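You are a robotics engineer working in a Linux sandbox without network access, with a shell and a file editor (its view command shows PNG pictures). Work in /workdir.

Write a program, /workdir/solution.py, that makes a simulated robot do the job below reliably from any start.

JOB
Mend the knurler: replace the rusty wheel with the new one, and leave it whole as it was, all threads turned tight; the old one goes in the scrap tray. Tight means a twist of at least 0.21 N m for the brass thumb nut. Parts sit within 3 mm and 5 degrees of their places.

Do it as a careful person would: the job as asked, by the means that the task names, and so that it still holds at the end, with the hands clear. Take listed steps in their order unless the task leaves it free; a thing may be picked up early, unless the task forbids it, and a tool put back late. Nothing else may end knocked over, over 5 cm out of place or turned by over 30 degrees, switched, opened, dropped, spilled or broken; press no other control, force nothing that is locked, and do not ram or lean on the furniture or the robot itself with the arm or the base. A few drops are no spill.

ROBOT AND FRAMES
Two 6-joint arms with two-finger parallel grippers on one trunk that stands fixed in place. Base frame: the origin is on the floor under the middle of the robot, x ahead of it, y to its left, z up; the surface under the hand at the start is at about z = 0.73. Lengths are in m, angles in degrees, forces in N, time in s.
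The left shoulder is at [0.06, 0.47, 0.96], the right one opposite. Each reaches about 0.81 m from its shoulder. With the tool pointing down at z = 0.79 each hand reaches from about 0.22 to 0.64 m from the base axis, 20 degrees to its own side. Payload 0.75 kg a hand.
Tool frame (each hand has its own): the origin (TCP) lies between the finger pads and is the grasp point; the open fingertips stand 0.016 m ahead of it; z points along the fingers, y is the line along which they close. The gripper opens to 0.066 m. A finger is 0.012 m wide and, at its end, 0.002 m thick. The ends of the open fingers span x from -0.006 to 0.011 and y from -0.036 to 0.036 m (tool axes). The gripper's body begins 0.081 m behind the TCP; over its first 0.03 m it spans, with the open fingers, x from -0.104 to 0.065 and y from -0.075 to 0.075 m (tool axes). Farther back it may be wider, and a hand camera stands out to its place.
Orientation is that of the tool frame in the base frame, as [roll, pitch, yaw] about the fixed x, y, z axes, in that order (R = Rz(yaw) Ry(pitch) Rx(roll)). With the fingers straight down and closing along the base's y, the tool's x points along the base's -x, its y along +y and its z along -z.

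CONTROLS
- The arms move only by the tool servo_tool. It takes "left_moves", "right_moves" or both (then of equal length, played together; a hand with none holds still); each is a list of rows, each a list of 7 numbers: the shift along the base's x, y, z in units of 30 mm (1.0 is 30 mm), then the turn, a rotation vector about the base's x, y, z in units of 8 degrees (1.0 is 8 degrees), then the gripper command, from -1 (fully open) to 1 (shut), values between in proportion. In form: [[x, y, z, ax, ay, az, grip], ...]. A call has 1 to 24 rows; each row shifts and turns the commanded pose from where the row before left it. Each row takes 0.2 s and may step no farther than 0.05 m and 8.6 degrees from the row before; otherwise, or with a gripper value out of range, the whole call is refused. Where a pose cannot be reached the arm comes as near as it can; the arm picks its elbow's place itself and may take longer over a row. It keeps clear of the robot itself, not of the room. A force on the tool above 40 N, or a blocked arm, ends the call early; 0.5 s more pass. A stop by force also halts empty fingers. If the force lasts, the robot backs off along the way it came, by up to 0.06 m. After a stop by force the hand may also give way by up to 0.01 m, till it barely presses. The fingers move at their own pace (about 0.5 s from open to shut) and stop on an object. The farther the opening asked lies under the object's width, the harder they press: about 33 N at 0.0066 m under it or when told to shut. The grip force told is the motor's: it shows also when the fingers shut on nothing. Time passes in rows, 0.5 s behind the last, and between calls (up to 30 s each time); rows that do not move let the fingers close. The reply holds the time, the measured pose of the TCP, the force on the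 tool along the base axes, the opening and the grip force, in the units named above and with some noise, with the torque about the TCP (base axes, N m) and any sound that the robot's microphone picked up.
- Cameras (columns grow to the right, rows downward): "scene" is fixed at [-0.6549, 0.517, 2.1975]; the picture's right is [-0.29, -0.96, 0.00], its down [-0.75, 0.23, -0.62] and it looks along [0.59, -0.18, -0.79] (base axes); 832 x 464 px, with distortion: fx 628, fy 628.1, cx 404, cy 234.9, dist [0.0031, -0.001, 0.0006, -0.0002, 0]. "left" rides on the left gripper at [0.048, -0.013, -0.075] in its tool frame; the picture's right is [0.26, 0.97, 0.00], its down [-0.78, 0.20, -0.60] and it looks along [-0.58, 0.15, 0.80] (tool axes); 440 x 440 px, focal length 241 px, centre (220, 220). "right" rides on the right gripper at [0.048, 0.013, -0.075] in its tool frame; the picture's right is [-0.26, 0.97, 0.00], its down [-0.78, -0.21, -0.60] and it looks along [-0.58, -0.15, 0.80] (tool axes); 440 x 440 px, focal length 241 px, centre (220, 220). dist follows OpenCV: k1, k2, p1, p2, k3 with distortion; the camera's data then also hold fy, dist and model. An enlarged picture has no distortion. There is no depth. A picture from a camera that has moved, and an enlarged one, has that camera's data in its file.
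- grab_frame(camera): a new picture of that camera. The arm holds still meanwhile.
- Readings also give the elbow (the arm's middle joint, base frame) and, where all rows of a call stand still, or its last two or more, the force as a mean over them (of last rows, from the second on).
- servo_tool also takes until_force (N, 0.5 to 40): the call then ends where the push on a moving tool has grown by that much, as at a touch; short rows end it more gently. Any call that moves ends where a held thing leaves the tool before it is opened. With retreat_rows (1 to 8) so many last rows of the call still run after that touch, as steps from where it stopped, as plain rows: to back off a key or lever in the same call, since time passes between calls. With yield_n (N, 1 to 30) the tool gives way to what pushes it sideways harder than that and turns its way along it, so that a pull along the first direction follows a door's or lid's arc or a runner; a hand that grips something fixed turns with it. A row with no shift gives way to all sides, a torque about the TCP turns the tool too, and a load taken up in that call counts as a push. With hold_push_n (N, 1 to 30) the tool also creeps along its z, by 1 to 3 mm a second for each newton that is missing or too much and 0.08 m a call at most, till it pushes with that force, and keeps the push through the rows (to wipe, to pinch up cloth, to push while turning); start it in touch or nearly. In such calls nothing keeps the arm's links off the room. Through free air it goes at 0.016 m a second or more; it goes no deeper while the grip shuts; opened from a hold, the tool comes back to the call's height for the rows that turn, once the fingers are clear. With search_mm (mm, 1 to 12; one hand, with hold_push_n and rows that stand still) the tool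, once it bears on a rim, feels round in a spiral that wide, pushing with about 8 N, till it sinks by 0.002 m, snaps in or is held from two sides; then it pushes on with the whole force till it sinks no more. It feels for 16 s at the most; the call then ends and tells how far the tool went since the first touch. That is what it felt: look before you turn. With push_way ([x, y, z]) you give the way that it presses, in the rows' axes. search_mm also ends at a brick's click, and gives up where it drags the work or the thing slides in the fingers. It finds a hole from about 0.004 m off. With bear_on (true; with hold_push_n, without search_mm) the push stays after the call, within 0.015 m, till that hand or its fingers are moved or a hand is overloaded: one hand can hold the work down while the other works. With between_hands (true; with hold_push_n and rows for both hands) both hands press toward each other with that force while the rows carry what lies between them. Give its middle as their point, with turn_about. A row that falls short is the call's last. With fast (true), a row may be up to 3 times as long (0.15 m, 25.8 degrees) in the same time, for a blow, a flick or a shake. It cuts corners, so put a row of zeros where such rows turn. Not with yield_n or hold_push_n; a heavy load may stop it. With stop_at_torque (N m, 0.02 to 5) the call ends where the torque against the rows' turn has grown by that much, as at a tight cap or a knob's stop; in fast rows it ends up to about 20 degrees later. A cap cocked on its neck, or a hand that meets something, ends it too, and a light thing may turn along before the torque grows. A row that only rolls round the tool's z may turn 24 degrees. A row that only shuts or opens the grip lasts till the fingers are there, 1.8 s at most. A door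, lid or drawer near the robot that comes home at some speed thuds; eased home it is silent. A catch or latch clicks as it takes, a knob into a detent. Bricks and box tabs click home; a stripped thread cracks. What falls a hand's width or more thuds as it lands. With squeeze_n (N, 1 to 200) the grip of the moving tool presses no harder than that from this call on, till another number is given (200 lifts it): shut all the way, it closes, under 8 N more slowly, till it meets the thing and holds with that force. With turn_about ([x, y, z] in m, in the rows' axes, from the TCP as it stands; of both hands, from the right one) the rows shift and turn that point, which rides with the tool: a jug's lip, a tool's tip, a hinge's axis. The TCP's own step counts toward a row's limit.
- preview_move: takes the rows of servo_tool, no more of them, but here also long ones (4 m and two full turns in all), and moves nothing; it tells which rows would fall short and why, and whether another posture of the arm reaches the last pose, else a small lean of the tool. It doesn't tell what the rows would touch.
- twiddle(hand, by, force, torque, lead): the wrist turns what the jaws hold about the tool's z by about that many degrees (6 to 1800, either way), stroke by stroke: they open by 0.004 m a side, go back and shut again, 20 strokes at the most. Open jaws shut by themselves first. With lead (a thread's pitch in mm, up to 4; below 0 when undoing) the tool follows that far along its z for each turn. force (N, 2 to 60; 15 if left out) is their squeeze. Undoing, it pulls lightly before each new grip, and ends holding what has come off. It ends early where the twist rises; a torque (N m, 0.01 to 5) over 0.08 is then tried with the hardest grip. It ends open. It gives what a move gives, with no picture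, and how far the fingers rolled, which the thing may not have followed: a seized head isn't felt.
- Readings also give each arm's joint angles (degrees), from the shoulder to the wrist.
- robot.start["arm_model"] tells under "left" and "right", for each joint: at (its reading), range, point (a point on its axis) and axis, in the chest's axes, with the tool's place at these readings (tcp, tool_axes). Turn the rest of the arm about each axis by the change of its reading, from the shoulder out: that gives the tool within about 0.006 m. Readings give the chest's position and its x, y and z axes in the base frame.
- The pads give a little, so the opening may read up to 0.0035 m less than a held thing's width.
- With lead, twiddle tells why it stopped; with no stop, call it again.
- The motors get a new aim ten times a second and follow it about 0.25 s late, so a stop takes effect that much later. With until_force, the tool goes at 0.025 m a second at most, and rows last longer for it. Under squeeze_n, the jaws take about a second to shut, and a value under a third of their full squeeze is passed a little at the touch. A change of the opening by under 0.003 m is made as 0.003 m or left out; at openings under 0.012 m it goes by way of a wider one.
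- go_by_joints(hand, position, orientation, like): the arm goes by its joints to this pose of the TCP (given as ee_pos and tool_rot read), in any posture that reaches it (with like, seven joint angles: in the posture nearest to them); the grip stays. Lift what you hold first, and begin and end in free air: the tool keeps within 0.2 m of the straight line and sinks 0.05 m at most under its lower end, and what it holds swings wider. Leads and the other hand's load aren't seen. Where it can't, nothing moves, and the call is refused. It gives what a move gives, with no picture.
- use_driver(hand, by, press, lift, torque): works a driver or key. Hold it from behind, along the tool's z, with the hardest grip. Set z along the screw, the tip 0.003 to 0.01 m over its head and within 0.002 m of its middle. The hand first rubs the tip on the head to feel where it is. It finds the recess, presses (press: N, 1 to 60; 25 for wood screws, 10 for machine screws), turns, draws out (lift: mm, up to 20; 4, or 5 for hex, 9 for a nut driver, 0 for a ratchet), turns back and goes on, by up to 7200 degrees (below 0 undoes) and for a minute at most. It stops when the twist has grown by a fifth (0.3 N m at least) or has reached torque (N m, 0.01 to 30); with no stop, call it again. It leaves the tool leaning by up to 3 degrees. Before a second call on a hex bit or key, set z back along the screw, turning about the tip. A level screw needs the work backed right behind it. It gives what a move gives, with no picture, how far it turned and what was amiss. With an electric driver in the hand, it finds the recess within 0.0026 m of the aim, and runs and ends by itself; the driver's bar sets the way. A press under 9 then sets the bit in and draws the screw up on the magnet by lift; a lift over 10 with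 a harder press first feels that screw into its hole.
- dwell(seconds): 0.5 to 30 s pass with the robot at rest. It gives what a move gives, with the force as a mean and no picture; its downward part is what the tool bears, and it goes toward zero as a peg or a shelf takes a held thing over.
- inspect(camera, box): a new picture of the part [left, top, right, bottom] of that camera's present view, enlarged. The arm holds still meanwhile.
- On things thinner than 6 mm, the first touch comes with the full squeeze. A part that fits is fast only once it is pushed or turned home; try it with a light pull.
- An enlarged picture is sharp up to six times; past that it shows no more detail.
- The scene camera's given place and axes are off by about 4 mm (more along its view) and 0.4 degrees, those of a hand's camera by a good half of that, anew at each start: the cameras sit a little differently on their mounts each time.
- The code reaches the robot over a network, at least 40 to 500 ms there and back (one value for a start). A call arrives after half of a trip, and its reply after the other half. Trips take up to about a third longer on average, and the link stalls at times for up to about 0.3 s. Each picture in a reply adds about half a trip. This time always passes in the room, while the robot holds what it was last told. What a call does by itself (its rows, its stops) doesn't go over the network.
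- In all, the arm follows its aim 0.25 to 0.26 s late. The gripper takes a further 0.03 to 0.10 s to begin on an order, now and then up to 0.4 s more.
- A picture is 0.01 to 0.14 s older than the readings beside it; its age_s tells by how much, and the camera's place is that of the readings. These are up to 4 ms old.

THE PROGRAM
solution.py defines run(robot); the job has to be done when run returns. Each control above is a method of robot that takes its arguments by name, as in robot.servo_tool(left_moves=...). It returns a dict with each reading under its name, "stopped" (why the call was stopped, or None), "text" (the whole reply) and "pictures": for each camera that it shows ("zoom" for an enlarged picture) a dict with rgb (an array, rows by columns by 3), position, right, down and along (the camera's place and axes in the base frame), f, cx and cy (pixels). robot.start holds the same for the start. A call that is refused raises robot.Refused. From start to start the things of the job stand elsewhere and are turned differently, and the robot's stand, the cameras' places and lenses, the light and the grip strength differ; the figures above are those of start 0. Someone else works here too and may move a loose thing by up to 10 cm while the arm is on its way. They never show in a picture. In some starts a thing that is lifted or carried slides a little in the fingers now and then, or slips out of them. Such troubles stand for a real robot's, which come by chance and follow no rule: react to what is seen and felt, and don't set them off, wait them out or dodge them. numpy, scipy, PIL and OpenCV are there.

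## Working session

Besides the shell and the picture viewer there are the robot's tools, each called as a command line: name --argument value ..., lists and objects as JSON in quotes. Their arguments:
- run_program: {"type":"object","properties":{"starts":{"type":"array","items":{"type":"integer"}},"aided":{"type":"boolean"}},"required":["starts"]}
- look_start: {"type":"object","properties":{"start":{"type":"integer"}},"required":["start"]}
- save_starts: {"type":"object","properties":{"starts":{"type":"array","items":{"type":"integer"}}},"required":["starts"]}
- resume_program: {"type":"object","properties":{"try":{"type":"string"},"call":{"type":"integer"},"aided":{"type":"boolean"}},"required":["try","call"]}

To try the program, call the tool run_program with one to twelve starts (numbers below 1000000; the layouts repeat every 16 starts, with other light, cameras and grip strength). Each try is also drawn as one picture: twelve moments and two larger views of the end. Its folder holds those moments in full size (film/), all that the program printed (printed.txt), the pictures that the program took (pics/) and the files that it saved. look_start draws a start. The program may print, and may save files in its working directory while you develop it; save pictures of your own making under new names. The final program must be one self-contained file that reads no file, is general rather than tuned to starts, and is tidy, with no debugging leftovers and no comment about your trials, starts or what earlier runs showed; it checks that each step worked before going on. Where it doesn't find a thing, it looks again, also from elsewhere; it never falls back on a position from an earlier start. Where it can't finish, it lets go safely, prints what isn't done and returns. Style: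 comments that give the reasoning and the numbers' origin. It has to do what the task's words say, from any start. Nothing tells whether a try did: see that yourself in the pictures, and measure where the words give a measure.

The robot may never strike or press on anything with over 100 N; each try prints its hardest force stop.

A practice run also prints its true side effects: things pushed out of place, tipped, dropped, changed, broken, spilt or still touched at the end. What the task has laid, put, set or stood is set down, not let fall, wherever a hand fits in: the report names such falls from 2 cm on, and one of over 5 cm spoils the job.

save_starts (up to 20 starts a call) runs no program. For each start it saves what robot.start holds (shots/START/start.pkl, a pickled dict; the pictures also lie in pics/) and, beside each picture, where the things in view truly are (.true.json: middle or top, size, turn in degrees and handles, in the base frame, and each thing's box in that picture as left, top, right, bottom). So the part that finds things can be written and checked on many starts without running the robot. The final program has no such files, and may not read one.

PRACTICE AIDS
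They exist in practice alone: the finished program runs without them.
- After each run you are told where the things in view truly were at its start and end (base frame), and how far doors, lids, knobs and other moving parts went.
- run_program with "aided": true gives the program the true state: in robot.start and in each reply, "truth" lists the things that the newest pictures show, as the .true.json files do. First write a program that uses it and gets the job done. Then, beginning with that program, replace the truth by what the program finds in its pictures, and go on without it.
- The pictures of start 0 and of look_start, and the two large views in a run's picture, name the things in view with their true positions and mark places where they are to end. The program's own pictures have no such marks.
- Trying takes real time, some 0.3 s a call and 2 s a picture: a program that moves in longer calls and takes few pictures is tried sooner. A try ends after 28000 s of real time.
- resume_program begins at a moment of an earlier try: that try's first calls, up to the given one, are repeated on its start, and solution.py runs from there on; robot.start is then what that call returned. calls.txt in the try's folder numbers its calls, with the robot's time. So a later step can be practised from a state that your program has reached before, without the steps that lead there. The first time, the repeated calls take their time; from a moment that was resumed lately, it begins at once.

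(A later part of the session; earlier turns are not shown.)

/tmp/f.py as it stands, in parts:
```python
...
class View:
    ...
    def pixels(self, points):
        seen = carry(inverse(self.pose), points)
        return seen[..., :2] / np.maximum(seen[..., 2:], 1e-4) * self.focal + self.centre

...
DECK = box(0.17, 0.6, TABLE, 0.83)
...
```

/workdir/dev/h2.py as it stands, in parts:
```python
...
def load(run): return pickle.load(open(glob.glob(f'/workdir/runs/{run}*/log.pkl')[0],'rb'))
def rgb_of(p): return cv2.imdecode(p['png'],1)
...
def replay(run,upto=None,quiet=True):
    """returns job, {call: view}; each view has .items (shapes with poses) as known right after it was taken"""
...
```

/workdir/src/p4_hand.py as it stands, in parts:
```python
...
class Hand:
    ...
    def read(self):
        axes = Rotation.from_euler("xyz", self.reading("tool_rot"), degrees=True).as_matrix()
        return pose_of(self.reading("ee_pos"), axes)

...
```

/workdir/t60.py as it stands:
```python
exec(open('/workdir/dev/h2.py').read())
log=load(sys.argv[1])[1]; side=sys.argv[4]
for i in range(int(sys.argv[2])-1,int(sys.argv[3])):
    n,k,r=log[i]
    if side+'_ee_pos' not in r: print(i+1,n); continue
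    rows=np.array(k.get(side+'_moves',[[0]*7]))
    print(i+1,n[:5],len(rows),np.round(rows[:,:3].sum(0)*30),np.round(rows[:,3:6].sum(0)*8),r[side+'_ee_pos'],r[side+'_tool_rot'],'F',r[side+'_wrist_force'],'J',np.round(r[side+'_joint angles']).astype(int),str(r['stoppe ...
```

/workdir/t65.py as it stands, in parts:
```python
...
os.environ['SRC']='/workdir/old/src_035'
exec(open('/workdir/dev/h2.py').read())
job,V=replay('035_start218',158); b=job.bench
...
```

View /workdir/pics/m.png

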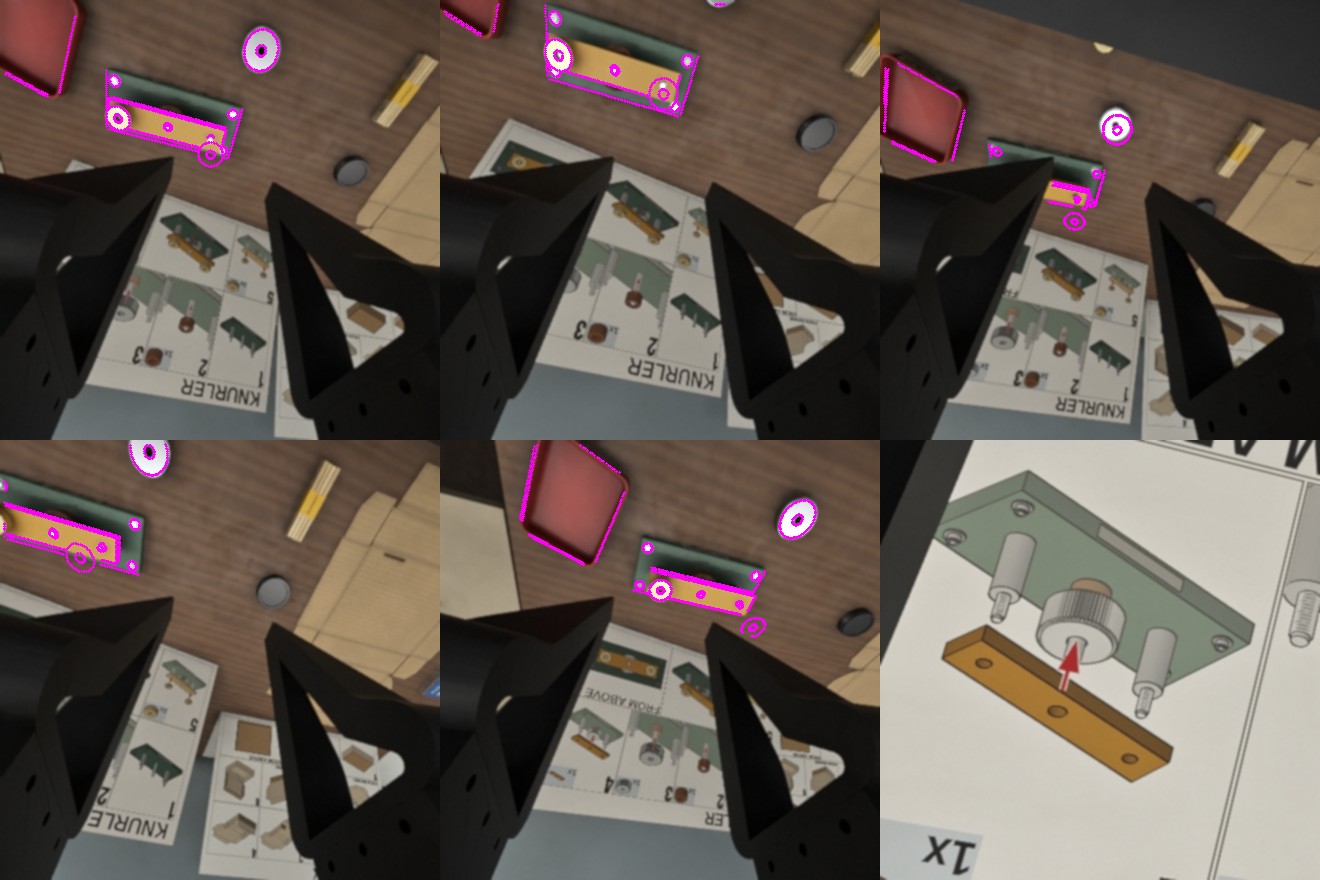

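```bash
cd /workdir; sed -n 42,52p runs/036_start232/calls.txt | cut -c1-300; python3 t60.py 036_start232 43 50 left 2>&1 | cut -c1-250
```

```text
42 77.6 s servo_tool
43 79.3 s servo_tool
44 83.1 s servo_tool
45 84.7 s servo_tool
46 85.5 s servo_tool
47 86.7 s servo_tool
48 88.0 s servo_tool
49 88.8 s go_by_joints
50 92.4 s servo_tool
51 92.5 s grab_frame
52 93.0 s inspect
43 servo 2 [ 0. -0.  0.] [-0.  0.  0.] [0.3742, 0.1352, 0.8174] [179.1, -3.2, -25.8] F [-1.5, 2.9, 0.7] J [  47   30    0   95    0   52 -159] None 
44 servo 16 [ 0.  0. -0.] [-18.  18. 319.] [0.3748, 0.1356, 0.8181] [-178.6, -2.9, -67.2] F [-0.8, 1.1, 1.3] J [ 47  30   0  95   0  52 160] None 
45 servo 5 [ 2. -3. 19.] [-1. -1. -0.] [0.3717, 0.1362, 0.824] [-179.0, -2.3, -66.7] F [0.4, -0.7, -4.0] J [ 47  30   0  95   0  53 160] None 
46 servo 1 [-1.  1. 28.] [-0.  0. -0.] [0.3721, 0.1358, 0.8513] [-178.9, -2.6, -66.7] F [-0.1, -0.5, -4.5] J [ 47  27   0  93   0  57 160] None 
47 servo 19 [-33. 174.  -9.] [  11.   -9. -145.] [0.3725, 0.1352, 0.8568] [-178.5, -3.0, -70.8] F [-1.3, 1.8, -0.6] J [ 47  26   0  94   0  57 156] stopped in row 1 (left hand):  
48 servo 2 [0. 0. 0.] [0. 0. 0.] [0.3727, 0.1351, 0.8569] [-178.5, -3.1, -70.5] F [-1.2, 1.3, 0.0] J [ 47  26   0  94   0  57 157] None 
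49 go_by 1 [0 0 0] [0 0 0] [0.3687, 0.1393, 0.8567] [-179.1, -1.6, -70.4] F [-3.1, 3.9, -0.8] J [ 47  26   0  94   0  59 157] None 
50 servo 15 [-56.  -1. 192.] [   5.   -8. -111.] [0.3178, 0.1355, 1.0405] [-177.9, 2.7, 178.5] F [-0.2, 1.5, -3.2] J [53 10  0 81 -1 86 51] None 
```

```bash
cd /workdir; cat > t66.py <<'EOF'
exec(open('dev/h2.py').read())
job,V=replay('036_start232',76)
v=V[75]
print(v.pose, [a for a in dir(v) if not a.startswith('_')])
log=load('036_start232')[1]
im=rgb_of(list(log[74][2]['pictures'].values())[0])
cv2.imwrite('pics/m.png',cv2.resize(im[0:160,130:330,::-1],None,fx=5,fy=5,interpolation=cv2.INTER_CUBIC))
for x in (0.14,0.16,0.18,0.2,0.22):
    for y in (0.12,0.14,0.16,0.18):
        print(x,y,v.pixels(np.array([[x,y,0.74]])).round(0))
print(DECK)
EOF
SRC=old/src_036 python3 t66.py; cat src/p6_plan.py; grep -n "DECK" src/*.py
```

```text
Trying again: the left hand was stopped: stopped in row 1 (left hand): the held thing left the tool; the commanded pose is now the measured one
replay ended: End('end') 76
[[-0.24  0.78  0.58  0.16]
 [ 0.97  0.2   0.14  0.13]
 [-0.01  0.6  -0.8   1.12]
 [ 0.    0.    0.    1.  ]] ['bench', 'camera', 'centre', 'colours', 'covered', 'focal', 'hand', 'pixels', 'placed', 'pose', 'read', 'rgb', 'shows', 'size', 'things', 'tool', 'without']
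0.14 0.12 [[221.  14.]]
0.14 0.14 [[237.  19.]]
0.14 0.16 [[252.  24.]]
0.14 0.18 [[268.  29.]]
0.16 0.12 [[217.  34.]]
0.16 0.14 [[232.  39.]]
0.16 0.16 [[247.  44.]]
0.16 0.18 [[262.  49.]]
0.18 0.12 [[213.  53.]]
0.18 0.14 [[228.  58.]]
0.18 0.16 [[243.  62.]]
0.18 0.18 [[257.  66.]]
0.2 0.12 [[210.  71.]]
0.2 0.14 [[224.  75.]]
0.2 0.16 [[238.  79.]]
0.2 0.18 [[252.  83.]]
0.22 0.12 [[207.  87.]]
0.22 0.14 [[221.  91.]]
0.22 0.16 [[234.  95.]]
0.22 0.18 [[248.  98.]]
Solid(round=False, middle=array([0.  , 0.  , 0.78]), half=array([0.17, 0.6 , 0.05]))


# ---------------------------------------------------------------- which hand, and how

# The tool's height between places: what it holds then passes 20 mm over the thumb nuts.
TRAVEL = TABLE + 0.12
# The tool leans outward where it could not reach upright; past 40 degrees its camera would touch the table.
LEANS = np.array([0, 3, 6, 9, 12, 16, 20, 24, 30, 35, 40]) * DEG
# The fingers open 7 mm a side round a part.
OPENING = 14 * MM
# The wrist rolls 170 degrees either way.
STROKE = 160 * DEG

# The thing's pose in the tool, and its poses (turned as is handiest) where it is taken and put.
Leg = namedtuple("Leg", "cost hand grasp take put")


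def grasp_of(shape, lean):
    """The shape's pose in the tool's frame. The pads' last 12 mm hold it."""
    height = shape.low + 6 * MM * np.cos(lean) + 4 * MM * np.sin(lean)
    return inverse(pointing([shape.aside, 0, height], 0, lean) @ pose_of([-shape.pad, 0, 6 * MM - FINGERTIP]))


def squared(actual, grasp):
    """A thing's pose in the tool once the fingers have shut on it: they centre it and square it to themselves."""
    across, axis = grasp[:3, 1], unit(actual[:3, 2] * [1, 0, 1])
    return pose_of(actual[:3, 3] * [1, 0, 1], np.column_stack([np.cross(across, axis), across, axis]))


def half_stroke(lean):
    """A leaning wrist rolls askew to the nut, which the pads take up only over a short stroke."""
    return STROKE if lean < 4.5 * DEG else 60 * DEG


def at_travel(pose):
    return raised(pose, TRAVEL - pose[2, 3])


def least_spare(hand, pose):
    return min(hand.to_spare(pose), hand.to_spare(at_travel(pose)))


class Planner:
    def __init__(self, bench, hands):
        self.bench, self.hands = bench, hands
        # The spot that is kept free for the bridge, which needs the most room.
        self.berth = None

    def stances(self, thing, place, grasp, hands):
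        """The thing's poses at this place that are all the same to it, and what each costs each hand."""
        yaws = np.arange(0, 360, 15) * DEG if thing.shape.body.round else [yaw_of(place)]
        poses = [level(place[:3, 3], yaw) for yaw in yaws]
        tools = [pose @ inverse(grasp) for pose in poses]
        outline = Gripper(thing.shape.width + OPENING).outline()
        points = np.array([carry(tool, outline) for tool in tools])
        gaps = self.bench.gaps(points, thing)
        # 12 mm of room is ample. Known solids rule a stance out; guessed clutter only counts against it.
        tight = np.clip(12 * MM - np.vstack([gaps, self.bench.gap_to_clutter(points)]), 0, 30 * MM)
        cramped = ((tight / (4 * MM)) ** 2).sum(0) + np.where(gaps.min(0) < -1 * MM, np.inf, 0)
        # A thing that leans is best taken by the two sides that are equally high.
        askew = np.array([abs(tool[:3, 1] @ place[:3, 2]) for tool in tools]) / (5 * DEG)
        costs = []
        for hand in hands:
            spare = np.array([least_spare(hand, tool) for tool in tools])
            roll = np.array([abs(wrapped(yaw_of(tool) + np.pi - hand.outward(tool[:3, 3]))) for tool in tools])
            # Once the thing is held there is no better choice left, so less reach in hand will do.
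            able = (spare > (8 if thing.hand is None else 3) * MM) & (roll < 160 * DEG)
            # The nearer the arm is to straight, the less finely it moves.
            stretched = np.exp(-spare / (40 * MM)) + 3 * np.exp(-spare / (12 * MM))
            costs.append(np.where(able, cramped + askew + stretched + 0.3 * roll, np.inf))
        return poses, costs

    def leg(self, thing, places, steepest=np.inf):
        """The best way for one hand, leaning no more than this, to take the thing to one of the places, or None."""
        shape, best = thing.shape, Leg(np.inf, None, None, None, None)
        if thing.hand is not None:
            hands, grasps = [thing.hand], [(0.0, thing.place)]
        else:
            ends = [0.0] if shape.body.round else [0.0, np.pi]
            hands = self.hands
            grasps = [(lean, turned(grasp_of(shape, lean), end)) for lean in LEANS[LEANS <= steepest] for end in ends]
        for lean, grasp in grasps:
            takes, taking = self.stances(thing, thing.pose, grasp, hands) if thing.hand is None else ([None], [[0.0]])
            for place in places:
                puts, putting = self.stances(thing, place, grasp, hands)
                for hand, take, put in zip(hands, taking, putting):
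                    cost = lean / (4 * DEG) + min(take) + min(put)
                    if cost < best.cost:
                        best = Leg(cost, hand, grasp, takes[np.argmin(take)], puts[np.argmin(put)])
            if best.cost < lean / (4 * DEG):
                break
        return best if best.hand is not None else None

    def room_at(self, thing, middles, yaw):
        """How much bare table there is round the thing if it lies at each of these points."""
        feet = np.vstack([rim_of(thing.shape.body)[:16], np.zeros(3)]) @ turn(UP * yaw).T + middles[:, None]
        room = np.minimum(self.bench.bare[cells_of(feet)].min(1), self.bench.gaps(feet, thing).min(0))
        if self.berth is not None and thing is not self.bench.bridge:
            room = np.minimum(room, distance(Bridge.body, carry(inverse(self.berth), feet)).min(1))
        return room

    def spots(self, thing, hands):
        """A few places on the bare table: roomy, near the thing, and within reach of all these hands."""
        bench = self.bench
        middles = GRID[::5, ::5][bench.bare[::5, ::5] > 20 * MM]
        worth = -0.1 * norm((middles - thing.pose[:3, 3])[:, :2], axis=1)
        # Within 110 mm of the deck the gripper's body would be in the way.
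        worth -= np.maximum(110 * MM - distance(DECK, middles), 0)
        for hand in hands:
            worth -= np.maximum(20 * MM - hand.to_spare(pointing(UP * (TRAVEL - TABLE), 0), middles), 0)
        yaws = [0.0] if thing.shape.body.round else yaw_of(bench.frame) + np.arange(-90, 91, 30) * DEG
        rooms = np.array([self.room_at(thing, middles, yaw) for yaw in yaws]).reshape(len(yaws), -1)
        worth = np.where(rooms > 12 * MM, worth + np.minimum(rooms, 35 * MM), -np.inf)
        places = []
        while len(places) < 6 and np.isfinite(worth).any():
            way, spot = np.unravel_index(worth.argmax(), worth.shape)
            places.append(level(middles[spot], yaws[way]))
            worth[:, norm(middles - middles[spot], axis=1) < 25 * MM] = -np.inf
        return places

    def stopover(self, thing, places):
        """The first of the best two legs to one of the places by way of a spot on the table, or None."""
        legs, parked = [], copy.copy(thing)
        for spot in self.spots(thing, self.hands):
            parked.rests(spot)
            first, second = self.leg(thing, [spot]), self.leg(parked, places)
            if first and second:
                legs.append(first._replace(cost=first.cost + second.cost))
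        return min(legs, key=lambda leg: leg.cost, default=None)

    def nearest_hand(self, point):
        return max(self.hands, key=lambda hand: hand.to_spare(pointing(point, 0)))

    def at_stud(self, nut):
        """The hand, and its pose in the middle of a stroke, for turning this nut on its seat."""
        seat = self.bench.seat_of(nut)[:3, 3]
        hand = self.nearest_hand(seat)
        for lean in LEANS:
            pose = level(seat, hand.outward(seat)) @ inverse(grasp_of(nut.shape, lean))
            if least_spare(hand, pose) > (8 if lean else 15) * MM:
                return hand, pose, lean
        raise Trouble("a thumb nut is out of reach")

    def vantage(self, hand, point, yaw, away):
        """A pose from which the point shows clear of the fingers, 15 degrees ahead of the camera."""
        back = pose_of([np.tan(15 * DEG) * (away + 75 * MM) - 48 * MM, 0, -away])
        poses = [pointing(point, yaw, lean * DEG) @ back for lean in range(0, 16, 5)]
        poses += [pointing(point, hand.outward(point), lean * DEG) @ back for lean in range(10, 46, 5)]
        return next((pose for pose in poses if hand.to_spare(pose) > 20 * MM), None)
src/p3_shapes.py:18:DECK = box(0.17, 0.6, TABLE, 0.83)
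src/p5_bench.py:211:        return np.min(gaps + [distance(DECK, points)], -1)
src/p6_plan.py:108:        worth -= np.maximum(110 * MM - distance(DECK, middles), 0)
```

View /workdir/pics/m.png

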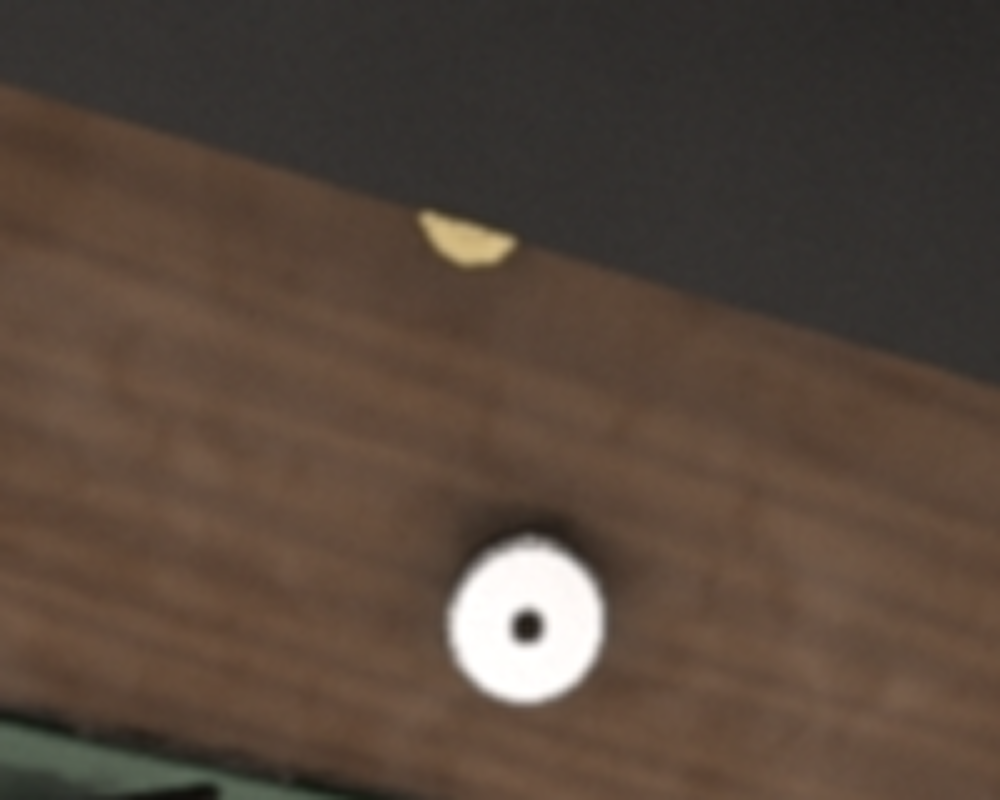

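```bash
cd /workdir; cat src/p3_shapes.py | sed -n 1,225p; cat dev/h2.py | head -70
```

```text
# ---------------------------------------------------------------- the things

TABLE = 0.73
# The sizes were measured in enlarged pictures. The knurler's frame has its origin on the table
# under the axle, x along the bridge and z up; a thing's frame lies in the middle of its underside.
STUDS = (-58 * MM, 58 * MM)
STUD_TOP, AXLE_TOP = 67.5 * MM, 63 * MM
WHEEL_SEAT, BRIDGE_SEAT, NUT_SEAT = 28 * MM, 51 * MM, 61 * MM
# The studs are M8, and stand 6 mm deep in a nut.
PITCH, THREAD = 1.25 * MM, 6 * MM
TIGHT = 0.21
FINGERTIP = 16 * MM
# The fingers' middle lies this far along the tool's x from the wrist's axis (seen by rolling the wrist).
PAD_OFF = 3.4 * MM
# The robot's own deck, as the scene camera shows it.
DECK = box(0.17, 0.6, TABLE, 0.83)


class Shape:
    """A shape has solids and edges(eye). One that is sought also has body (its outline), looks(tone),
    which tells how well a colour suits its top, and sure (the share of its edges that has to fit).
    A part has width (between the fingers), low (the fingertips' height over its underside), pad (its
    middle along the tool's x), aside (how far from its middle it is held) and entry (the height at
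    which it meets its pegs)."""
    solids, true_to, sure, aside = (), 0.1 * MM, 0.4, 0.0


def sides_of(half):
    """A rectangle's four sides, as their two ends and the way out."""
    corners = np.array([[1, -1, 0], [1, 1, 0], [-1, 1, 0], [-1, -1, 0]]) * [*half[:2], 0]
    for start, end in zip(corners, np.roll(corners, -1, 0)):
        yield start, end, unit(start + end)


class Nut(Shape):
    # It is held on the wrist's axis, so that rolling the wrist turns it in place.
    height, width, low, pad, entry = 16 * MM, 29 * MM, 6 * MM, 0.0, STUD_TOP
    rim = height
    body = cylinder(15 * MM, 0, height)
    solids = [body]

    def edges(self, eye):
        # The hole's chamfer, from 4.2 to 4.95 mm, may look as light as the face or as dark as the bore.
        return [ring_edge("bright", UP * self.rim, 13.97 * MM), ring_edge("dark", UP * self.height, 4.6 * MM, 0.25)]

    def looks(self, tone):
        # Its face mirrors the lamps, or else shows as dull brass.
        return over(-tone.red, 0.07) * np.maximum(over(tone.light, 0.45, 0.08), over(-tone.blue, -0.02))


class UpturnedNut(Nut):
    """A nut that has landed on its face, with its collar up."""
    rim, low = 10 * MM, 2 * MM
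    solids = [cylinder(15 * MM, 0, rim), cylinder(8.6 * MM, 0, Nut.height)]


class OfferedNut(Nut):
    """A nut that is held out sideways mirrors no lamp, so it is known by its outline alone."""
    solids, true_to = (), 0.25 * MM

    def edges(self, eye):
        # On the camera's side the outline is the rear edge of the 10 mm rim, elsewhere its front edge.
        ring = ring_edge("brass", UP * (self.rim - 0.7 * MM), 14.8 * MM)
        return [ring._replace(points=ring.points - np.outer(ring.out @ eye > 15 * MM, 8.6 * MM * UP))]


class Bridge(Shape):
    # The wheel's rim stands out 1 mm under it, so the fingertips must not reach past its underside.
    height, width, low, pad, entry = 10 * MM, 32 * MM, 2 * MM, PAD_OFF, STUD_TOP
    body = box(75 * MM, 16 * MM, 0, height)
    solids = [body]

    def edges(self, eye):
        top = UP * self.height
        edges = [ring_edge("any", top, 5.2 * MM)] + [ring_edge("any", top + [x, 0, 0], 4.4 * MM) for x in STUDS]
        for start, end, out in sides_of(self.body.half):
            side_shows = (eye - start) @ out / eye[2]
            if side_shows < 0:
                edges.append(line_edge("yellow", start + top, end + top, out))
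            elif side_shows > 0.1:
                edges.append(line_edge("yellow top", start + top, end + top, out))
                edges.append(line_edge("yellow", start, end, out, 0.5))
        return edges

    def looks(self, tone):
        return over(-tone.blue, 0.2) * over(-abs(tone.red), -0.17) * over(tone.light, 0)


class BridgeOnEdge(Bridge):
    """A bridge that has landed on its long side. Should it stand against the knurler, the fingers
    still find room above the base and between the wheel and a post."""
    height, width, low, aside = 32 * MM, 10 * MM, 19 * MM, 33 * MM
    body = box(75 * MM, 5 * MM, 0, height)
    solids, sure = [body], 0.65

    def edges(self, eye):
        """Its foot lies in deep shade, so only its light top is used, with as many points on an end as on a side."""
        top = UP * self.height
        return [line_edge("yellow top", start + top, end + top, out, step=norm(end - start) / 36)
                for start, end, out in sides_of(self.body.half)]


class Wheel(Shape):
    # The pads sink between its teeth, so it reads 1.5 mm narrower than it is.
    height, width, low, pad, entry = 22 * MM, 46.5 * MM, 5 * MM, PAD_OFF, AXLE_TOP
    body = cylinder(24 * MM, 0, height)
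    solids = [body]

    def edges(self, eye):
        # The face mirrors the room, so it may be lighter or darker than its chamfers.
        return [ring_edge("any", UP * self.height, radius * MM) for radius in (21.25, 5.9)]

    def looks(self, tone):
        return over(tone.light, 0.3, 0.08) * over(tone.blue, 0.07)


class RustyWheel(Wheel):
    def looks(self, tone):
        return over(-tone.light, 0.2, 0.08) * over(tone.red, 0.0)


class Tray(Shape):
    height, floor, true_to, sure = 30 * MM, 4 * MM, 0.6 * MM, 0.33
    body = box(50 * MM, 60 * MM, 0, height)
    solids = [box(*np.array(wall) * MM) for side in (-1, 1)
              for wall in ((2.5, 60, 0, 30, side * 47.5, 0), (50, 2.5, 0, 30, 0, side * 57.5))]

    def edges(self, eye):
        """Its rim is a light bead, 2.4 mm wide, over shaded walls; the corners are rounded."""
        edges = []
        for start, end, out in sides_of(self.body.half - 0.8 * MM):
            ends = np.array([start, end]) + np.outer([12 * MM, -12 * MM], unit(end - start)) + UP * 29.5 * MM
            outside_shows = (eye - start) @ out / eye[2]
            if outside_shows < 0.05:
                edges.append(line_edge("red", *ends, out, step=2.5 * MM))
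            if outside_shows < -0.1:
                edges.append(line_edge("bright", *(ends - 2.4 * MM * out), -out, step=2.5 * MM))
            if outside_shows > 0.1:
                edges.append(line_edge("bright", *ends, out, step=2.5 * MM))
        return edges

    def looks(self, tone):
        return over(tone.red, 0.2)


class Knurler(Shape):
    """The fixed base with its pegs, together with the parts that are known to sit on it."""
    fixed = ([box(95 * MM, 40 * MM, 0, 13.5 * MM), cylinder(12 * MM, 0, WHEEL_SEAT), cylinder(5 * MM, 0, AXLE_TOP)]
             + [cylinder(radius * MM, 0, top, x) for x in STUDS for radius, top in ((10, BRIDGE_SEAT), (4, STUD_TOP))])

    def __init__(self, seated=()):
        self.seated = list(seated)
        self.solids = self.fixed + [shape.body._replace(middle=shape.body.middle + seat) for shape, seat in self.seated]

    def edges(self, eye):
        edges = [ring_edge("any", UP * AXLE_TOP, 3.58 * MM)]
        edges += [ring_edge("any", [x, 0, STUD_TOP], 3 * MM) for x in STUDS]
        edges += [ring_edge("washer", np.array([x, y, 15.3]) * MM, 6.36 * MM) for x in (-83, 83) for y in (-28, 28)]
        # The base's rim is rounded by 2 mm; where its dark side shows, the outline is not used.
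        for start, end, out in sides_of(np.array([93, 38]) * MM):
            start, end = start + UP * 12 * MM, end + UP * 12 * MM
            if (eye - start) @ out < 0:
                graze = unit(np.cross(end - start, eye - start))
                graze *= 2 * MM * np.sign(graze @ out)
                edges.append(line_edge("green", start + graze, end + graze, out, 0.3, 2.5 * MM))
        for shape, seat in self.seated:
            if not isinstance(shape, RustyWheel):
                edges += [edge._replace(points=edge.points + seat) for edge in shape.edges(eye - seat)]
        return edges


class Gripper(Shape):
    """The gripper in the tool's frame; its fingers were measured in enlarged pictures."""

    def __init__(self, width):
        self.width = width

    def both(self, points):
        points = np.array(points) * MM + [PAD_OFF, self.width / 2, 0]
        return [points * [1, side, 1] for side in (-1, 1)]

    def edges(self, eye):
        ends = self.both([[3.9, 0, 16], [-3.9, 0, 16], [-5.3, 0.15, 14.5], [-12.7, 2.2, -6],
                          [5.1, 3.3, 14.5], [9.8, 11.1, -6]])
        outs = np.array([[0, -1, 0], [-1, -1, 0], [1, 1, 0]])
        return [line_edge("dark", *points[2 * k:2 * k + 2], outs[k] * [1, side, 1], step=0.6 * MM)
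                for side, points in zip((-1, 1), ends) for k in range(3)]

    def blades(self):
        """Points on the two tapered blades, from the tips to the knuckles."""
        tip = [[x, y, 16.7] for x in (-5.5, 0, 5.5) for y in (-0.5, 3.5)]
        root = [[x, y, -46] for x in (-28, -3, 21) for y in (-0.5, 29)]
        return self.both(np.linspace(tip, root, 8).reshape(-1, 3))

    def hulls(self):
        """Convex pieces that hold what the camera sees of the fingers."""
        return self.blades() + self.both([[x, y, z] for x in (-20, 20) for y in (0, 34) for z in (-42, -62)])

    def outline(self):
        """The points that could meet something: blades, camera housing and body."""
        housing = box(17 * MM, 30 * MM, -85 * MM, -51 * MM, 48 * MM)
        body = box(85 * MM, 75 * MM, -111 * MM, -81 * MM, -20 * MM)
        return np.vstack([*self.blades(), rim_of(housing)[16:], rim_of(body)[16:]])


class Thing:
    """A part or the tray, and where it is: in a hand, on its seat in the knurler, or loose. Of its
    forms the first is the right way up, and shape is the present one."""

    def __init__(self, name, forms, seat=None):
        self.name, self.forms, self.shape = name, forms, forms[0]
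        self.seat = None if seat is None else np.array(seat, float)
        self.seated, self.hand, self.place = False, None, None

    @property
    def pose(self):
        return self.place if self.hand is None else self.hand.pose @ self.place

    def rests(self, pose, seated=False):
        self.seated, self.hand, self.place = seated, None, pose

    def held(self, hand, pose_in_tool):
        self.seated, self.hand, self.place = False, hand, pose_in_tool
import pickle,sys,json,glob,re,time,numpy as np,cv2
from PIL import Image
exec(''.join(open(f).read() for f in sorted(glob.glob(__import__('os').environ.get('SRC','/workdir/src')+'/p*.py'))))
np.set_printoptions(precision=2,suppress=True,linewidth=220)
def mmdeg(v): return np.r_[v[:3]/MM,v[3:]/DEG]
QUIET=[False]; CALL=[0]
def note(*a):
    if not QUIET[0]: print('[%d]'%CALL[0],*[('%.4g'%x if isinstance(x,float) else x) for x in a])
class End(Exception): pass
def load(run): return pickle.load(open(glob.glob(f'/workdir/runs/{run}*/log.pkl')[0],'rb'))
def rgb_of(p): return cv2.imdecode(p['png'],1)
class Replay:
    replay=True
    class Refused(Exception): pass
    def __init__(s,run,upto=None):
        s.start,s.log=load(run); s.i=0; s.upto=upto or len(s.log)
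    def __getattr__(s,n):
        def f(**k):
            if s.i>=s.upto: raise End('end')
            m,kk,r=s.log[s.i]; s.i+=1; CALL[0]=s.i
            if m!=n: raise End(f'call {s.i}: asked {n}, logged {m}')
            if 'refused' in r: raise s.Refused(r['refused'])
            return {**r,'pictures':{a:{**p,'rgb':rgb_of(p)} for a,p in r.get('pictures',{}).items()}}
        return f
def replay(run,upto=None,quiet=True):
    """returns job, {call: view}; each view has .items (shapes with poses) as known right after it was taken"""
    V={}; old=Hand.look; job=Job(Replay(run,upto)); QUIET[0]=quiet
    def look(self,*a,**k):
        v=old(self,*a,**k); v.tool=self.pose; v.bench=copy.copy(job.bench); v.things=[(t.name,t.shape,t.pose,t.seated,t.hand is not None) for t in job.bench.things if t.place is not None]; v.camera=self.camera; V[CALL[0]]=v; return v
    Hand.look=look
    try: job.mend()
    except (End,Trouble,Setback) as e: print('replay ended:',repr(e),CALL[0])
    finally: Hand.look=old; QUIET[0]=False
    return job,V
def overlay(view,items,sc=2,blockers=()):
    im=cv2.resize(view.rgb.clip(0,255).astype(np.uint8),None,fx=sc,fy=sc,interpolation=cv2.INTER_CUBIC)
    for shape,pose in items:
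        for e,p,px,n in visible_edges(view,shape,pose,blockers):
            for q in px: cv2.circle(im,tuple(int(v) for v in q*sc),1,(255,0,255),-1)
    return im
def save(ims,cols,path='/workdir/pics/m.png'):
    h=max(i.shape[0] for i in ims); w=max(i.shape[1] for i in ims); M=np.zeros((h*((len(ims)+cols-1)//cols),w*cols,3),np.uint8)
    for k,i in enumerate(ims): M[k//cols*h:k//cols*h+i.shape[0],k%cols*w:k%cols*w+i.shape[1]]=i
    Image.fromarray(M).save(path)
def flat(view,pose,r,n=500):
    a=np.linspace(-r,r,n); X,Y=np.meshgrid(a,-a); return view.colours(view.pixels(carry(pose,np.stack([X,Y,0*X],-1)))).clip(0,255).astype(np.uint8)
def radial(view,pose,rs,a0=0,a1=360):
    A,Rr=np.meshgrid(np.radians(np.linspace(a0,a1,180)),rs); return tone(view.colours(view.pixels(carry(pose,np.stack([Rr*np.cos(A),Rr*np.sin(A),0*A],-1)))))
def load_views(f):
    out={}
    for k,d in pickle.load(open(f,'rb')).items():
        w=View.__new__(View); w.__dict__.update(d); out[k]=w
    return out
def ground(bench):
    im=np.zeros((*bench.ground.shape,3),np.uint8); im[bench.ground==1]=(150,110,70); im[bench.ground==-1]=(200,200,255)
    for shape,pose in bench.all_but():
        for so in shape.solids:
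            i,j=cells_of(carry(pose,rim_of(so))); cv2.polylines(im,[cv2.convexHull(np.column_stack([j,i]).astype(np.int32))],True,(0,255,0))
    return im[::-1,::-1].copy()
def scatter(panels,cols=3,W=480,H=360):
    ims=[]
    for title,x,y,*c in panels:
        x,y=np.array(x,float),np.array(y,float); im=np.full((H,W,3),255,np.uint8)
        fx=lambda v:int(45+(v-x.min())/(np.ptp(x)+1e-9)*(W-55)); fy=lambda v:int(H-25-(v-y.min())/(np.ptp(y)+1e-9)*(H-50))
        for v in np.linspace(x.min(),x.max(),6): cv2.line(im,(fx(v),20),(fx(v),H-20),(225,)*3); cv2.putText(im,'%.3g'%v,(fx(v)-18,H-6),0,0.4,(0,0,0))
        for v in np.linspace(y.min(),y.max(),6): cv2.line(im,(40,fy(v)),(W,fy(v)),(225,)*3); cv2.putText(im,'%.3g'%v,(0,fy(v)+4),0,0.4,(0,0,0))
        for k,(a,b) in enumerate(zip(x,y)): cv2.circle(im,(fx(a),fy(b)),2,[(0,0,220),(220,0,0),(0,160,0),(200,120,0)][int(c[0][k])%4] if c else (0,0,220),-1)
        cv2.putText(im,title,(60,14),0,0.5,(0,0,0)); ims.append(im)
    save(ims,cols)
class FakeHand:
```

```bash
cd /workdir; cat src/p4_hand.py; cat dev/logwrap.py
```

```text
# ---------------------------------------------------------------- one arm

class Arm:
    """Kinematics from the robot's arm model; the place of a seventh joint in it is empty."""

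    def __init__(self, start, side):
        model, chest = start["arm_model"][side], np.array(start["chest position"])
        self.used = norm(model["axis"], axis=1) > 0.5
        self.zero = np.radians(model["at"])[self.used]
        self.low, self.high = np.radians(model["range"])[self.used].T
        self.axes = unit(np.array(model["axis"])[self.used])
        self.points = np.array(model["point"])[self.used] + chest
        self.tool = pose_of(model["tcp"] + chest, square_up(np.transpose(model["tool_axes"])))
        self.shoulder = self.points[1]
        self.upper, self.fore, self.hand = norm(np.diff([*self.points[[1, 2, 4]], self.tool[:3, 3]], axis=0), axis=1)
        # The upper arm's slope at the shoulder's stop.
        self.droop = np.arcsin(UP @ turn(self.axes[1] * (self.high - self.zero)[1]) @ unit(self.points[2] - self.shoulder))

    def forward(self, joints):
        """The tool's pose, and how it changes with each joint."""
        pose, axes, points = np.eye(4), [], []
        for axis, point, twist in zip(self.axes, self.points, turn(self.axes * (joints - self.zero)[:, None])):
            axes.append(pose[:3, :3] @ axis)
            points.append(carry(pose, point))
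            pose = pose @ pose_of(point - twist @ point, twist)
        pose = pose @ self.tool
        return pose, np.vstack([np.cross(axes, pose[:3, 3] - points).T, np.transpose(axes)])

    def solve(self, goal, joints):
        for _ in range(60):
            pose, slopes = self.forward(joints)
            miss = gap(goal, pose)
            if norm(miss) < 2e-5:
                break
            step = np.linalg.solve(slopes.T @ slopes + 1e-5 * np.eye(6), slopes.T @ miss)
            joints = joints + step * min(1, 0.3 / abs(step).max())
            joints[:5] = np.clip(joints, self.low, self.high)[:5]
        joints = np.r_[joints[:5], wrapped(joints[5])]
        return np.clip(joints, self.low, self.high)


class Hand:
    """An arm with its gripper and camera. Poses given to it and told by it are true ones: the
    difference from the motors' readings is kept in self.error and measured on the knurler."""

    OPEN = 66 * MM
    # Half of each joint's dead band, measured by rocking the joints, and taken a little small.
    BAND = np.array([0.2, 0.7, 0.4, 0.03, 0.03, 0.03]) * DEG

    def __init__(self, link, side):
        self.link, self.side = link, side
        self.arm = Arm(link.robot.start, side)
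        self.blank = View(link.robot.start["pictures"][side])
        # The camera is read at this place in the tool's frame (found by rolling the wrist), but for a
        # shift of a millimetre or so that stays fixed in the base frame.
        place = np.array([47.7, -12.6 if side == "left" else 12.6, -75.2]) * MM
        self.mount = self.camera = pose_of(place, self.read[:3, :3].T @ self.blank.pose[:3, :3])
        self.unshift = self.read @ self.mount @ inverse(self.blank.pose)
        self.roll_sign = np.sign(self.arm.axes[5] @ -self.arm.tool[:3, 2])
        self.error = np.zeros(6)
        self.gains = np.ones(3)
        self.calibrated = self.fixed = False
        self.grip = -1.0
        # In front of its shoulder and high up, it is clear of the work and of the other hand.
        self.home = pointing([0.27, 0.85 * self.arm.shoulder[1], 1.0], 0)
        # The hands meet high over the middle, facing each other; both rolled alike, their fingers cross.
        facing = np.array([0, -np.sign(self.arm.shoulder[1]), 0])
        self.meeting = turned(pose_of([0.33, 0, 1.05], np.column_stack([UP, np.cross(facing, UP), facing])), 45 * DEG)
        # The commanded joint angles, and how much of them went into the dead bands.
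        self.guess_aim(0.0)

    def reading(self, name):
        return self.link.state[f"{self.side}_{name}"]

    @property
    def read(self):
        axes = Rotation.from_euler("xyz", self.reading("tool_rot"), degrees=True).as_matrix()
        return pose_of(self.reading("ee_pos"), axes)

    @property
    def pose(self):
        return nudged(self.read, self.error)

    @property
    def joints(self):
        """The joints' readings are coarser than the tool's, so they only seed the solution."""
        return self.arm.solve(self.read, np.radians(self.reading("joint angles"))[self.arm.used])

    @property
    def width(self):
        return self.reading("width")

    @property
    def rolled(self):
        """The wrist's roll from the middle of its range, anticlockwise seen from above."""
        return self.roll_sign * self.joints[5]

    def as_read(self, pose):
        return nudged(pose, -self.error)

    def to_spare(self, pose, shifts=0):
        """How much farther the wrist could reach out at this pose, or at shifts from it."""
        arm, pose = self.arm, self.as_read(pose)
        wrist = pose[:3, 3] + shifts - arm.hand * pose[:3, 2] - arm.shoulder
        # Wrist and elbow in the arm's upright plane, with the upper arm pointing as near to the wrist as it can.
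        wrist = norm(wrist[..., :2], axis=-1) + 1j * wrist[..., 2]
        elbow = arm.upper * np.exp(1j * np.maximum(np.angle(wrist), arm.droop))
        return arm.fore - abs(wrist - elbow)

    def outward(self, point):
        """The yaw at which the wrist's roll is in the middle of its range."""
        return bearing(point - self.arm.shoulder)

    def off(self, goal, point=(0, 0, 0)):
        """The change that would bring this point of the tool to its place at the goal."""
        return gap(goal @ pose_of(point), self.pose @ pose_of(point))

    # -- moving

    def guess_aim(self, lead):
        """A stop or a press leaves the command unknown: take it to lead the joints as it did before."""
        self.aim, self.slack, self.unsure = self.joints + lead, np.zeros(6), True

    def go_by_joints(self, goal):
        """Afterwards the command is known exactly."""
        joints = self.arm.solve(self.as_read(goal), self.joints)
        pose = self.arm.forward(joints)[0]
        like = np.zeros(7)
        like[self.arm.used] = np.degrees(joints)
        angles = Rotation.from_matrix(pose[:3, :3]).as_euler("xyz", degrees=True)
        try:
            stopped = self.link.call("go_by_joints", hand=self.side, position=pose[:3, 3].tolist(),
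                                     orientation=angles.tolist(), like=like.tolist())["stopped"]
        except self.link.robot.Refused:
            return self.go(goal)
        if stopped:
            self.guess_aim(0.0)
            raise Setback(f"the {self.side} hand was stopped: {stopped}")
        self.aim, self.slack, self.unsure = joints, np.zeros(6), False

    def regain_aim(self):
        """In free air, replace a guessed command by a known one: 10 mm higher, since the arm sags by
        that much, and well within reach."""
        if self.unsure:
            pose = raised(self.pose, 10 * MM)
            inward = unit((self.arm.shoulder - pose[:3, 3]) * [1, 1, 0])
            self.go_by_joints(pose_of(inward * max(0, 20 * MM - self.to_spare(pose))) @ pose)

    def rows_for(self, change, pace, turning):
        """Rows that change the joints by this much, with the tool on a straight line. A joint only
        follows once its command has crossed the dead band, so that part is added. At the band's edge
        it would creep on, so the command of one that is to rest goes to the middle."""
        moving = abs(change) > 0.25 * self.BAND
        slack = moving * np.sign(change) * self.BAND
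        start = self.aim
        self.aim = np.clip(start + moving * change + slack - self.slack, self.arm.low + DEG, self.arm.high - DEG)
        self.slack = slack
        first, last = (self.arm.forward(joints)[0][:3, 3] for joints in (start, self.aim))
        count = max(1, int(np.ceil(norm(last - first) / pace)), int(abs(self.aim - start)[5] / (30 * DEG)))
        while True:
            poses = [pose_of(first + share * (last - first), self.arm.forward(start + share * (self.aim - start))[0][:3, :3])
                     for share in np.linspace(0, 1, count + 1)]
            steps = np.array([gap(after, before) for before, after in zip(poses, poses[1:])])
            widest = norm(steps[:, 3:], axis=1).max()
            if widest <= turning:
                return [[*row, self.grip] for row in (steps / np.repeat([30 * MM, 8 * DEG], 3)).tolist()]
            count = int(np.ceil(count * widest / turning))

    def drive(self, change, width=None, pace=30 * MM, turning=8 * DEG, **options):
        """Set the fingers, then change the joints by this much. Tells whether a torque stopped it."""
        rows, lead = [], self.aim - self.joints
        # The long rows of a roll, and the row that waits for the fingers, may do nothing else.
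        if width is not None or not change[:5].any():
            rows = self.rows_for(np.zeros(6), pace, turning)
        if width is not None:
            self.grip = float(np.clip(1 - 2 * width / self.OPEN, -1, 1))
            rows.append([0.0] * 6 + [self.grip])
        if change.any():
            rows += self.rows_for(change, pace, turning)
        for first in range(0, len(rows), 24):
            moves = {f"{self.side}_moves": rows[first:first + 24]}
            stopped = self.link.call("servo_tool", **moves, **options)["stopped"]
            if stopped:
                self.guess_aim(lead)
                if "stop_at_torque" in options and "left the tool" not in stopped:
                    return True
                raise Setback(f"the {self.side} hand was stopped: {stopped}")
        return False

    def set_width(self, width):
        self.drive(np.zeros(6), width)

    def go(self, goal, **options):
        """One move to the goal, good to a few millimetres."""
        joints = self.joints
        self.drive(self.arm.solve(self.as_read(goal), joints) - joints, **options)

    def rise(self, height, **options):
        self.go(raised(self.pose, height), **options)

    def roll(self, angle, **options):
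        """Turn the wrist alone, in the long rows that a pure roll may have."""
        return self.drive(np.array([0, 0, 0, 0, 0, self.roll_sign * angle]), **{"turning": 22 * DEG, **options})

    def creep(self, goal, point, height=1 * MM):
        """A fine step. Shoulder and elbow stick, so they only set the height, and the wrist swings
        the point into place as long as that tilts the tool by no more than 1.2 degrees."""
        miss, joints = self.off(goal, point), self.joints
        pose, slopes = self.arm.forward(joints)
        slopes[:3] += np.cross(slopes[3:].T, pose[:3, :3] @ point).T
        change = np.zeros(6)
        if abs(miss[2]) > height:
            change = self.arm.solve(raised(pose, miss[2]), joints) - joints
        # The wrist scatters by about 0.7 mm a move, so a little less than the whole miss is asked.
        swing = 0.85 * np.linalg.solve(slopes[[0, 1, 5], 3:], miss[[0, 1, 5]])
        if norm(miss[3:5] - slopes[3:5, 3:] @ swing) > 1.2 * DEG:
            self.go(goal, pace=8 * MM)
        else:
            self.drive(change + np.r_[0, 0, 0, swing], pace=8 * MM)

    def settle(self, goal, point, across, height, yaw, steps=4):
        """Creep until the point is this near to its place, or the steps are used up."""
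        for _ in range(steps):
            miss = self.off(goal, point)
            if norm(miss[:2]) < across and abs(miss[2]) < height and abs(miss[5]) < yaw:
                return
            self.creep(goal, point, height)

    def press(self, force, depth=0.0, **options):
        """Sink till the tool bears this force, or by about depth: it goes 3 mm a row in free air."""
        rows = {f"{self.side}_moves": [[0.0] * 6 + [self.grip]] * (3 + int(depth / (3 * MM)))}
        lead = self.aim - self.joints
        self.link.call("servo_tool", **rows, hold_push_n=force, push_way=[0, 0, -1], **options)
        note('press', force, options, str(self.link.state['stopped'])[:60], self.reading('wrist_force'), self.width)
        self.guess_aim(lead)

    def gives(self):
        """Try what the fingers hold with a pull of about 20 N. The arm is the softer the farther it
        reaches: 4 N a mm at 0.25 m from the shoulder, 1.3 N at 0.55 m. A free thing follows by a
        third of the way or more, and friction then reads as 5 N at most."""
        before = self.pose[2, 3]
        pull = 0.024 * norm((self.pose[:3, 3] - self.arm.shoulder)[:2])
        self.rise(pull, pace=4 * MM)
        note('pull', pull / MM, (self.pose[2, 3] - before) / pull, self.reading('wrist_force'), self.width)
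        return (self.pose[2, 3] - before) / pull > -self.reading("wrist_force")[2] / 22

    # -- seeing

    def would_see(self, pose):
        """The camera's field at this tool pose, with the fingers as they are."""
        return self.blank.placed(self.camera).without(Gripper(self.width).hulls()).placed(pose @ self.camera)

    def look(self, points=None):
        """A picture, enlarged to the part that holds these points if any are given."""
        if points is None:
            picture = self.link.call("grab_frame", camera=self.side)["pictures"][self.side]
        else:
            picture = self.link.enlarge(self.side, self.blank.placed(self.pose @ self.camera), points)
        view = View(picture, self.gains)
        view.hand, view.read = self, self.unshift @ view.pose @ inverse(self.mount)
        return self.corrected(view.placed(self.camera).without(Gripper(self.width).hulls()))

    def corrected(self, view):
        return view.placed(nudged(view.read, self.error) @ self.camera)

    def learn(self, view):
        """Take the error from a view whose true pose is known."""
        self.error, self.fixed = gap(view.pose @ inverse(self.camera), view.read), True

    def balance(self):
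        """Take out the camera's colour cast. In the middle of the table the wood is warmer than paper
        and steel, and commoner than any other warm colour."""
        view = self.look()
        pixels = view.pixels(np.stack(np.meshgrid(np.linspace(0.2, 0.5, 40), np.linspace(-0.2, 0.25, 60), TABLE), -1)[:, :, 0])
        seen = np.stack(against_wood(view, pixels), -1)[view.shows(pixels)]
        seen = seen[seen[:, 2] > -1]
        if len(seen) > 100:
            warmth = seen[:, 0] - seen[:, 1]
            seen = seen[warmth > np.median(warmth) - 0.05]
            alike = norm((seen[:, None] - seen[::10]) / [0.04, 0.04, 0.25], axis=-1) < 1
            red, blue, light = np.median(seen[alike[:, alike.sum(0).argmax()]], 0)
            self.gains /= np.exp(np.array([red, 0, blue]) - (red + blue) / 3 + light)
        note('balance', self.side, len(seen), self.gains)

    def calibrate(self):
        """The camera sits a little off its given place: find where, from the fingertips."""
        fingers = Gripper(self.width)
        views = [self.look(carry(self.pose, tip + np.array([[-13, -13, 0], [13, 13, 0]]) * MM)).placed(self.camera)
                 for tip in fingers.both([0, 3, 10])]
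        for view in views:
            view.covered[:] = 0
        start = np.mean([slide(view, fingers, np.eye(4), 7 * MM) for view in views], 0)
        found = fit(views, fingers, np.eye(4), spread(3, 3, 0.15, 0.15), start, reach=3 * MM)
        note('calibrate', self.side, found.share, mmdeg(gap(found.pose, np.eye(4))))
        if found.share > 0.6:
            self.camera, self.calibrated = inverse(found.pose) @ self.camera, True


class Link:
    """The robot, with its latest readings."""

    def __init__(self, robot):
        self.robot, self.state = robot, robot.start

    def call(self, control, **arguments):
        reply = getattr(self.robot, control)(**arguments)
        if "left_ee_pos" in reply:
            self.state = reply
        return reply

    def enlarge(self, camera, whole, points):
        """An enlarged picture round the points; whole is the camera's full view."""
        pixels = np.clip(whole.pixels(points), 0, whole.size)
        low, high = pixels.min(0), pixels.max(0)
        size = whole.size * np.clip(((high - low) / whole.size).max(), 1 / 6, 1)
        corner = np.clip((low + high - size) / 2, 0, whole.size - size)
        edges = [int(value) for value in (*corner, *(corner + size))]
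        return self.call("inspect", camera=camera, box=edges)["pictures"]["zoom"]


# ---- development logging
import pickle as _pickle, traceback as _tb, time as _time, os as _os
from PIL import Image as _Image
def mmdeg(v): return np.r_[v[:3]/MM,v[3:]/DEG]
_RESUME=None
class _Rec:
    def __init__(s,robot):
        s._r=robot; s.start=robot.start; s.Refused=robot.Refused; s.log=[]; s.old=[]; s.live=not hasattr(type(robot),'replay')
        if _RESUME and s.live:
            s.start,old=_pickle.load(open(f'/workdir/runs/{_RESUME[0]}/log.pkl','rb')); s.old=old[:_RESUME[1]]
    def __getattr__(s,n):
        def f(**k):
            if len(s.log)<len(s.old):
                m,kk,r=s.old[len(s.log)]; assert m==n,(len(s.log),m,n); s.log.append((m,kk,r))
                if 'refused' in r: raise s.Refused(r['refused'])
                return {**r,'pictures':{a:{**b,'rgb':cv2.imdecode(b['png'],1)} for a,b in r.get('pictures',{}).items()}}
            try: r=getattr(s._r,n)(**k)
            except s.Refused as e:
                s.log.append((n,k,{'refused':str(e)})); note('REFUSED',str(e)[:200]); raise
            s.log.append((n,k,{**r,'pictures':{a:{**{x:y for x,y in b.items() if x!='rgb'},'png':cv2.imencode('.png',b['rgb'])[1] if s.live else None} for a,b in r.get('pictures',{}).items()}})); return r
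        return f
_NOTES=[]; _REC=[None]
def note(*a):
    with np.printoptions(precision=2,suppress=True,linewidth=200):
        _NOTES.append('[%d] '%(len(_REC[0].log) if _REC[0] else 0)+' '.join(('%.4g'%x if isinstance(x,float) else str(x)) for x in a))
_run=run
def run(robot):
    t0=_time.time()
    rec=_REC[0]=_Rec(robot)
    try: _run(rec)
    except Exception:
        note(_tb.format_exc()); print(_tb.format_exc()[-400:])
    finally:
        note('real %.0f s'%(_time.time()-t0),'cpu %.0f'%_time.process_time(),'clock',[r.get('clock') for n,k,r in rec.log][-1:])
        if rec.live:
            _pickle.dump((rec.start,rec.log),open('log.pkl','wb')); open('notes.txt','w').write('\n'.join(_NOTES)+'\n')
```

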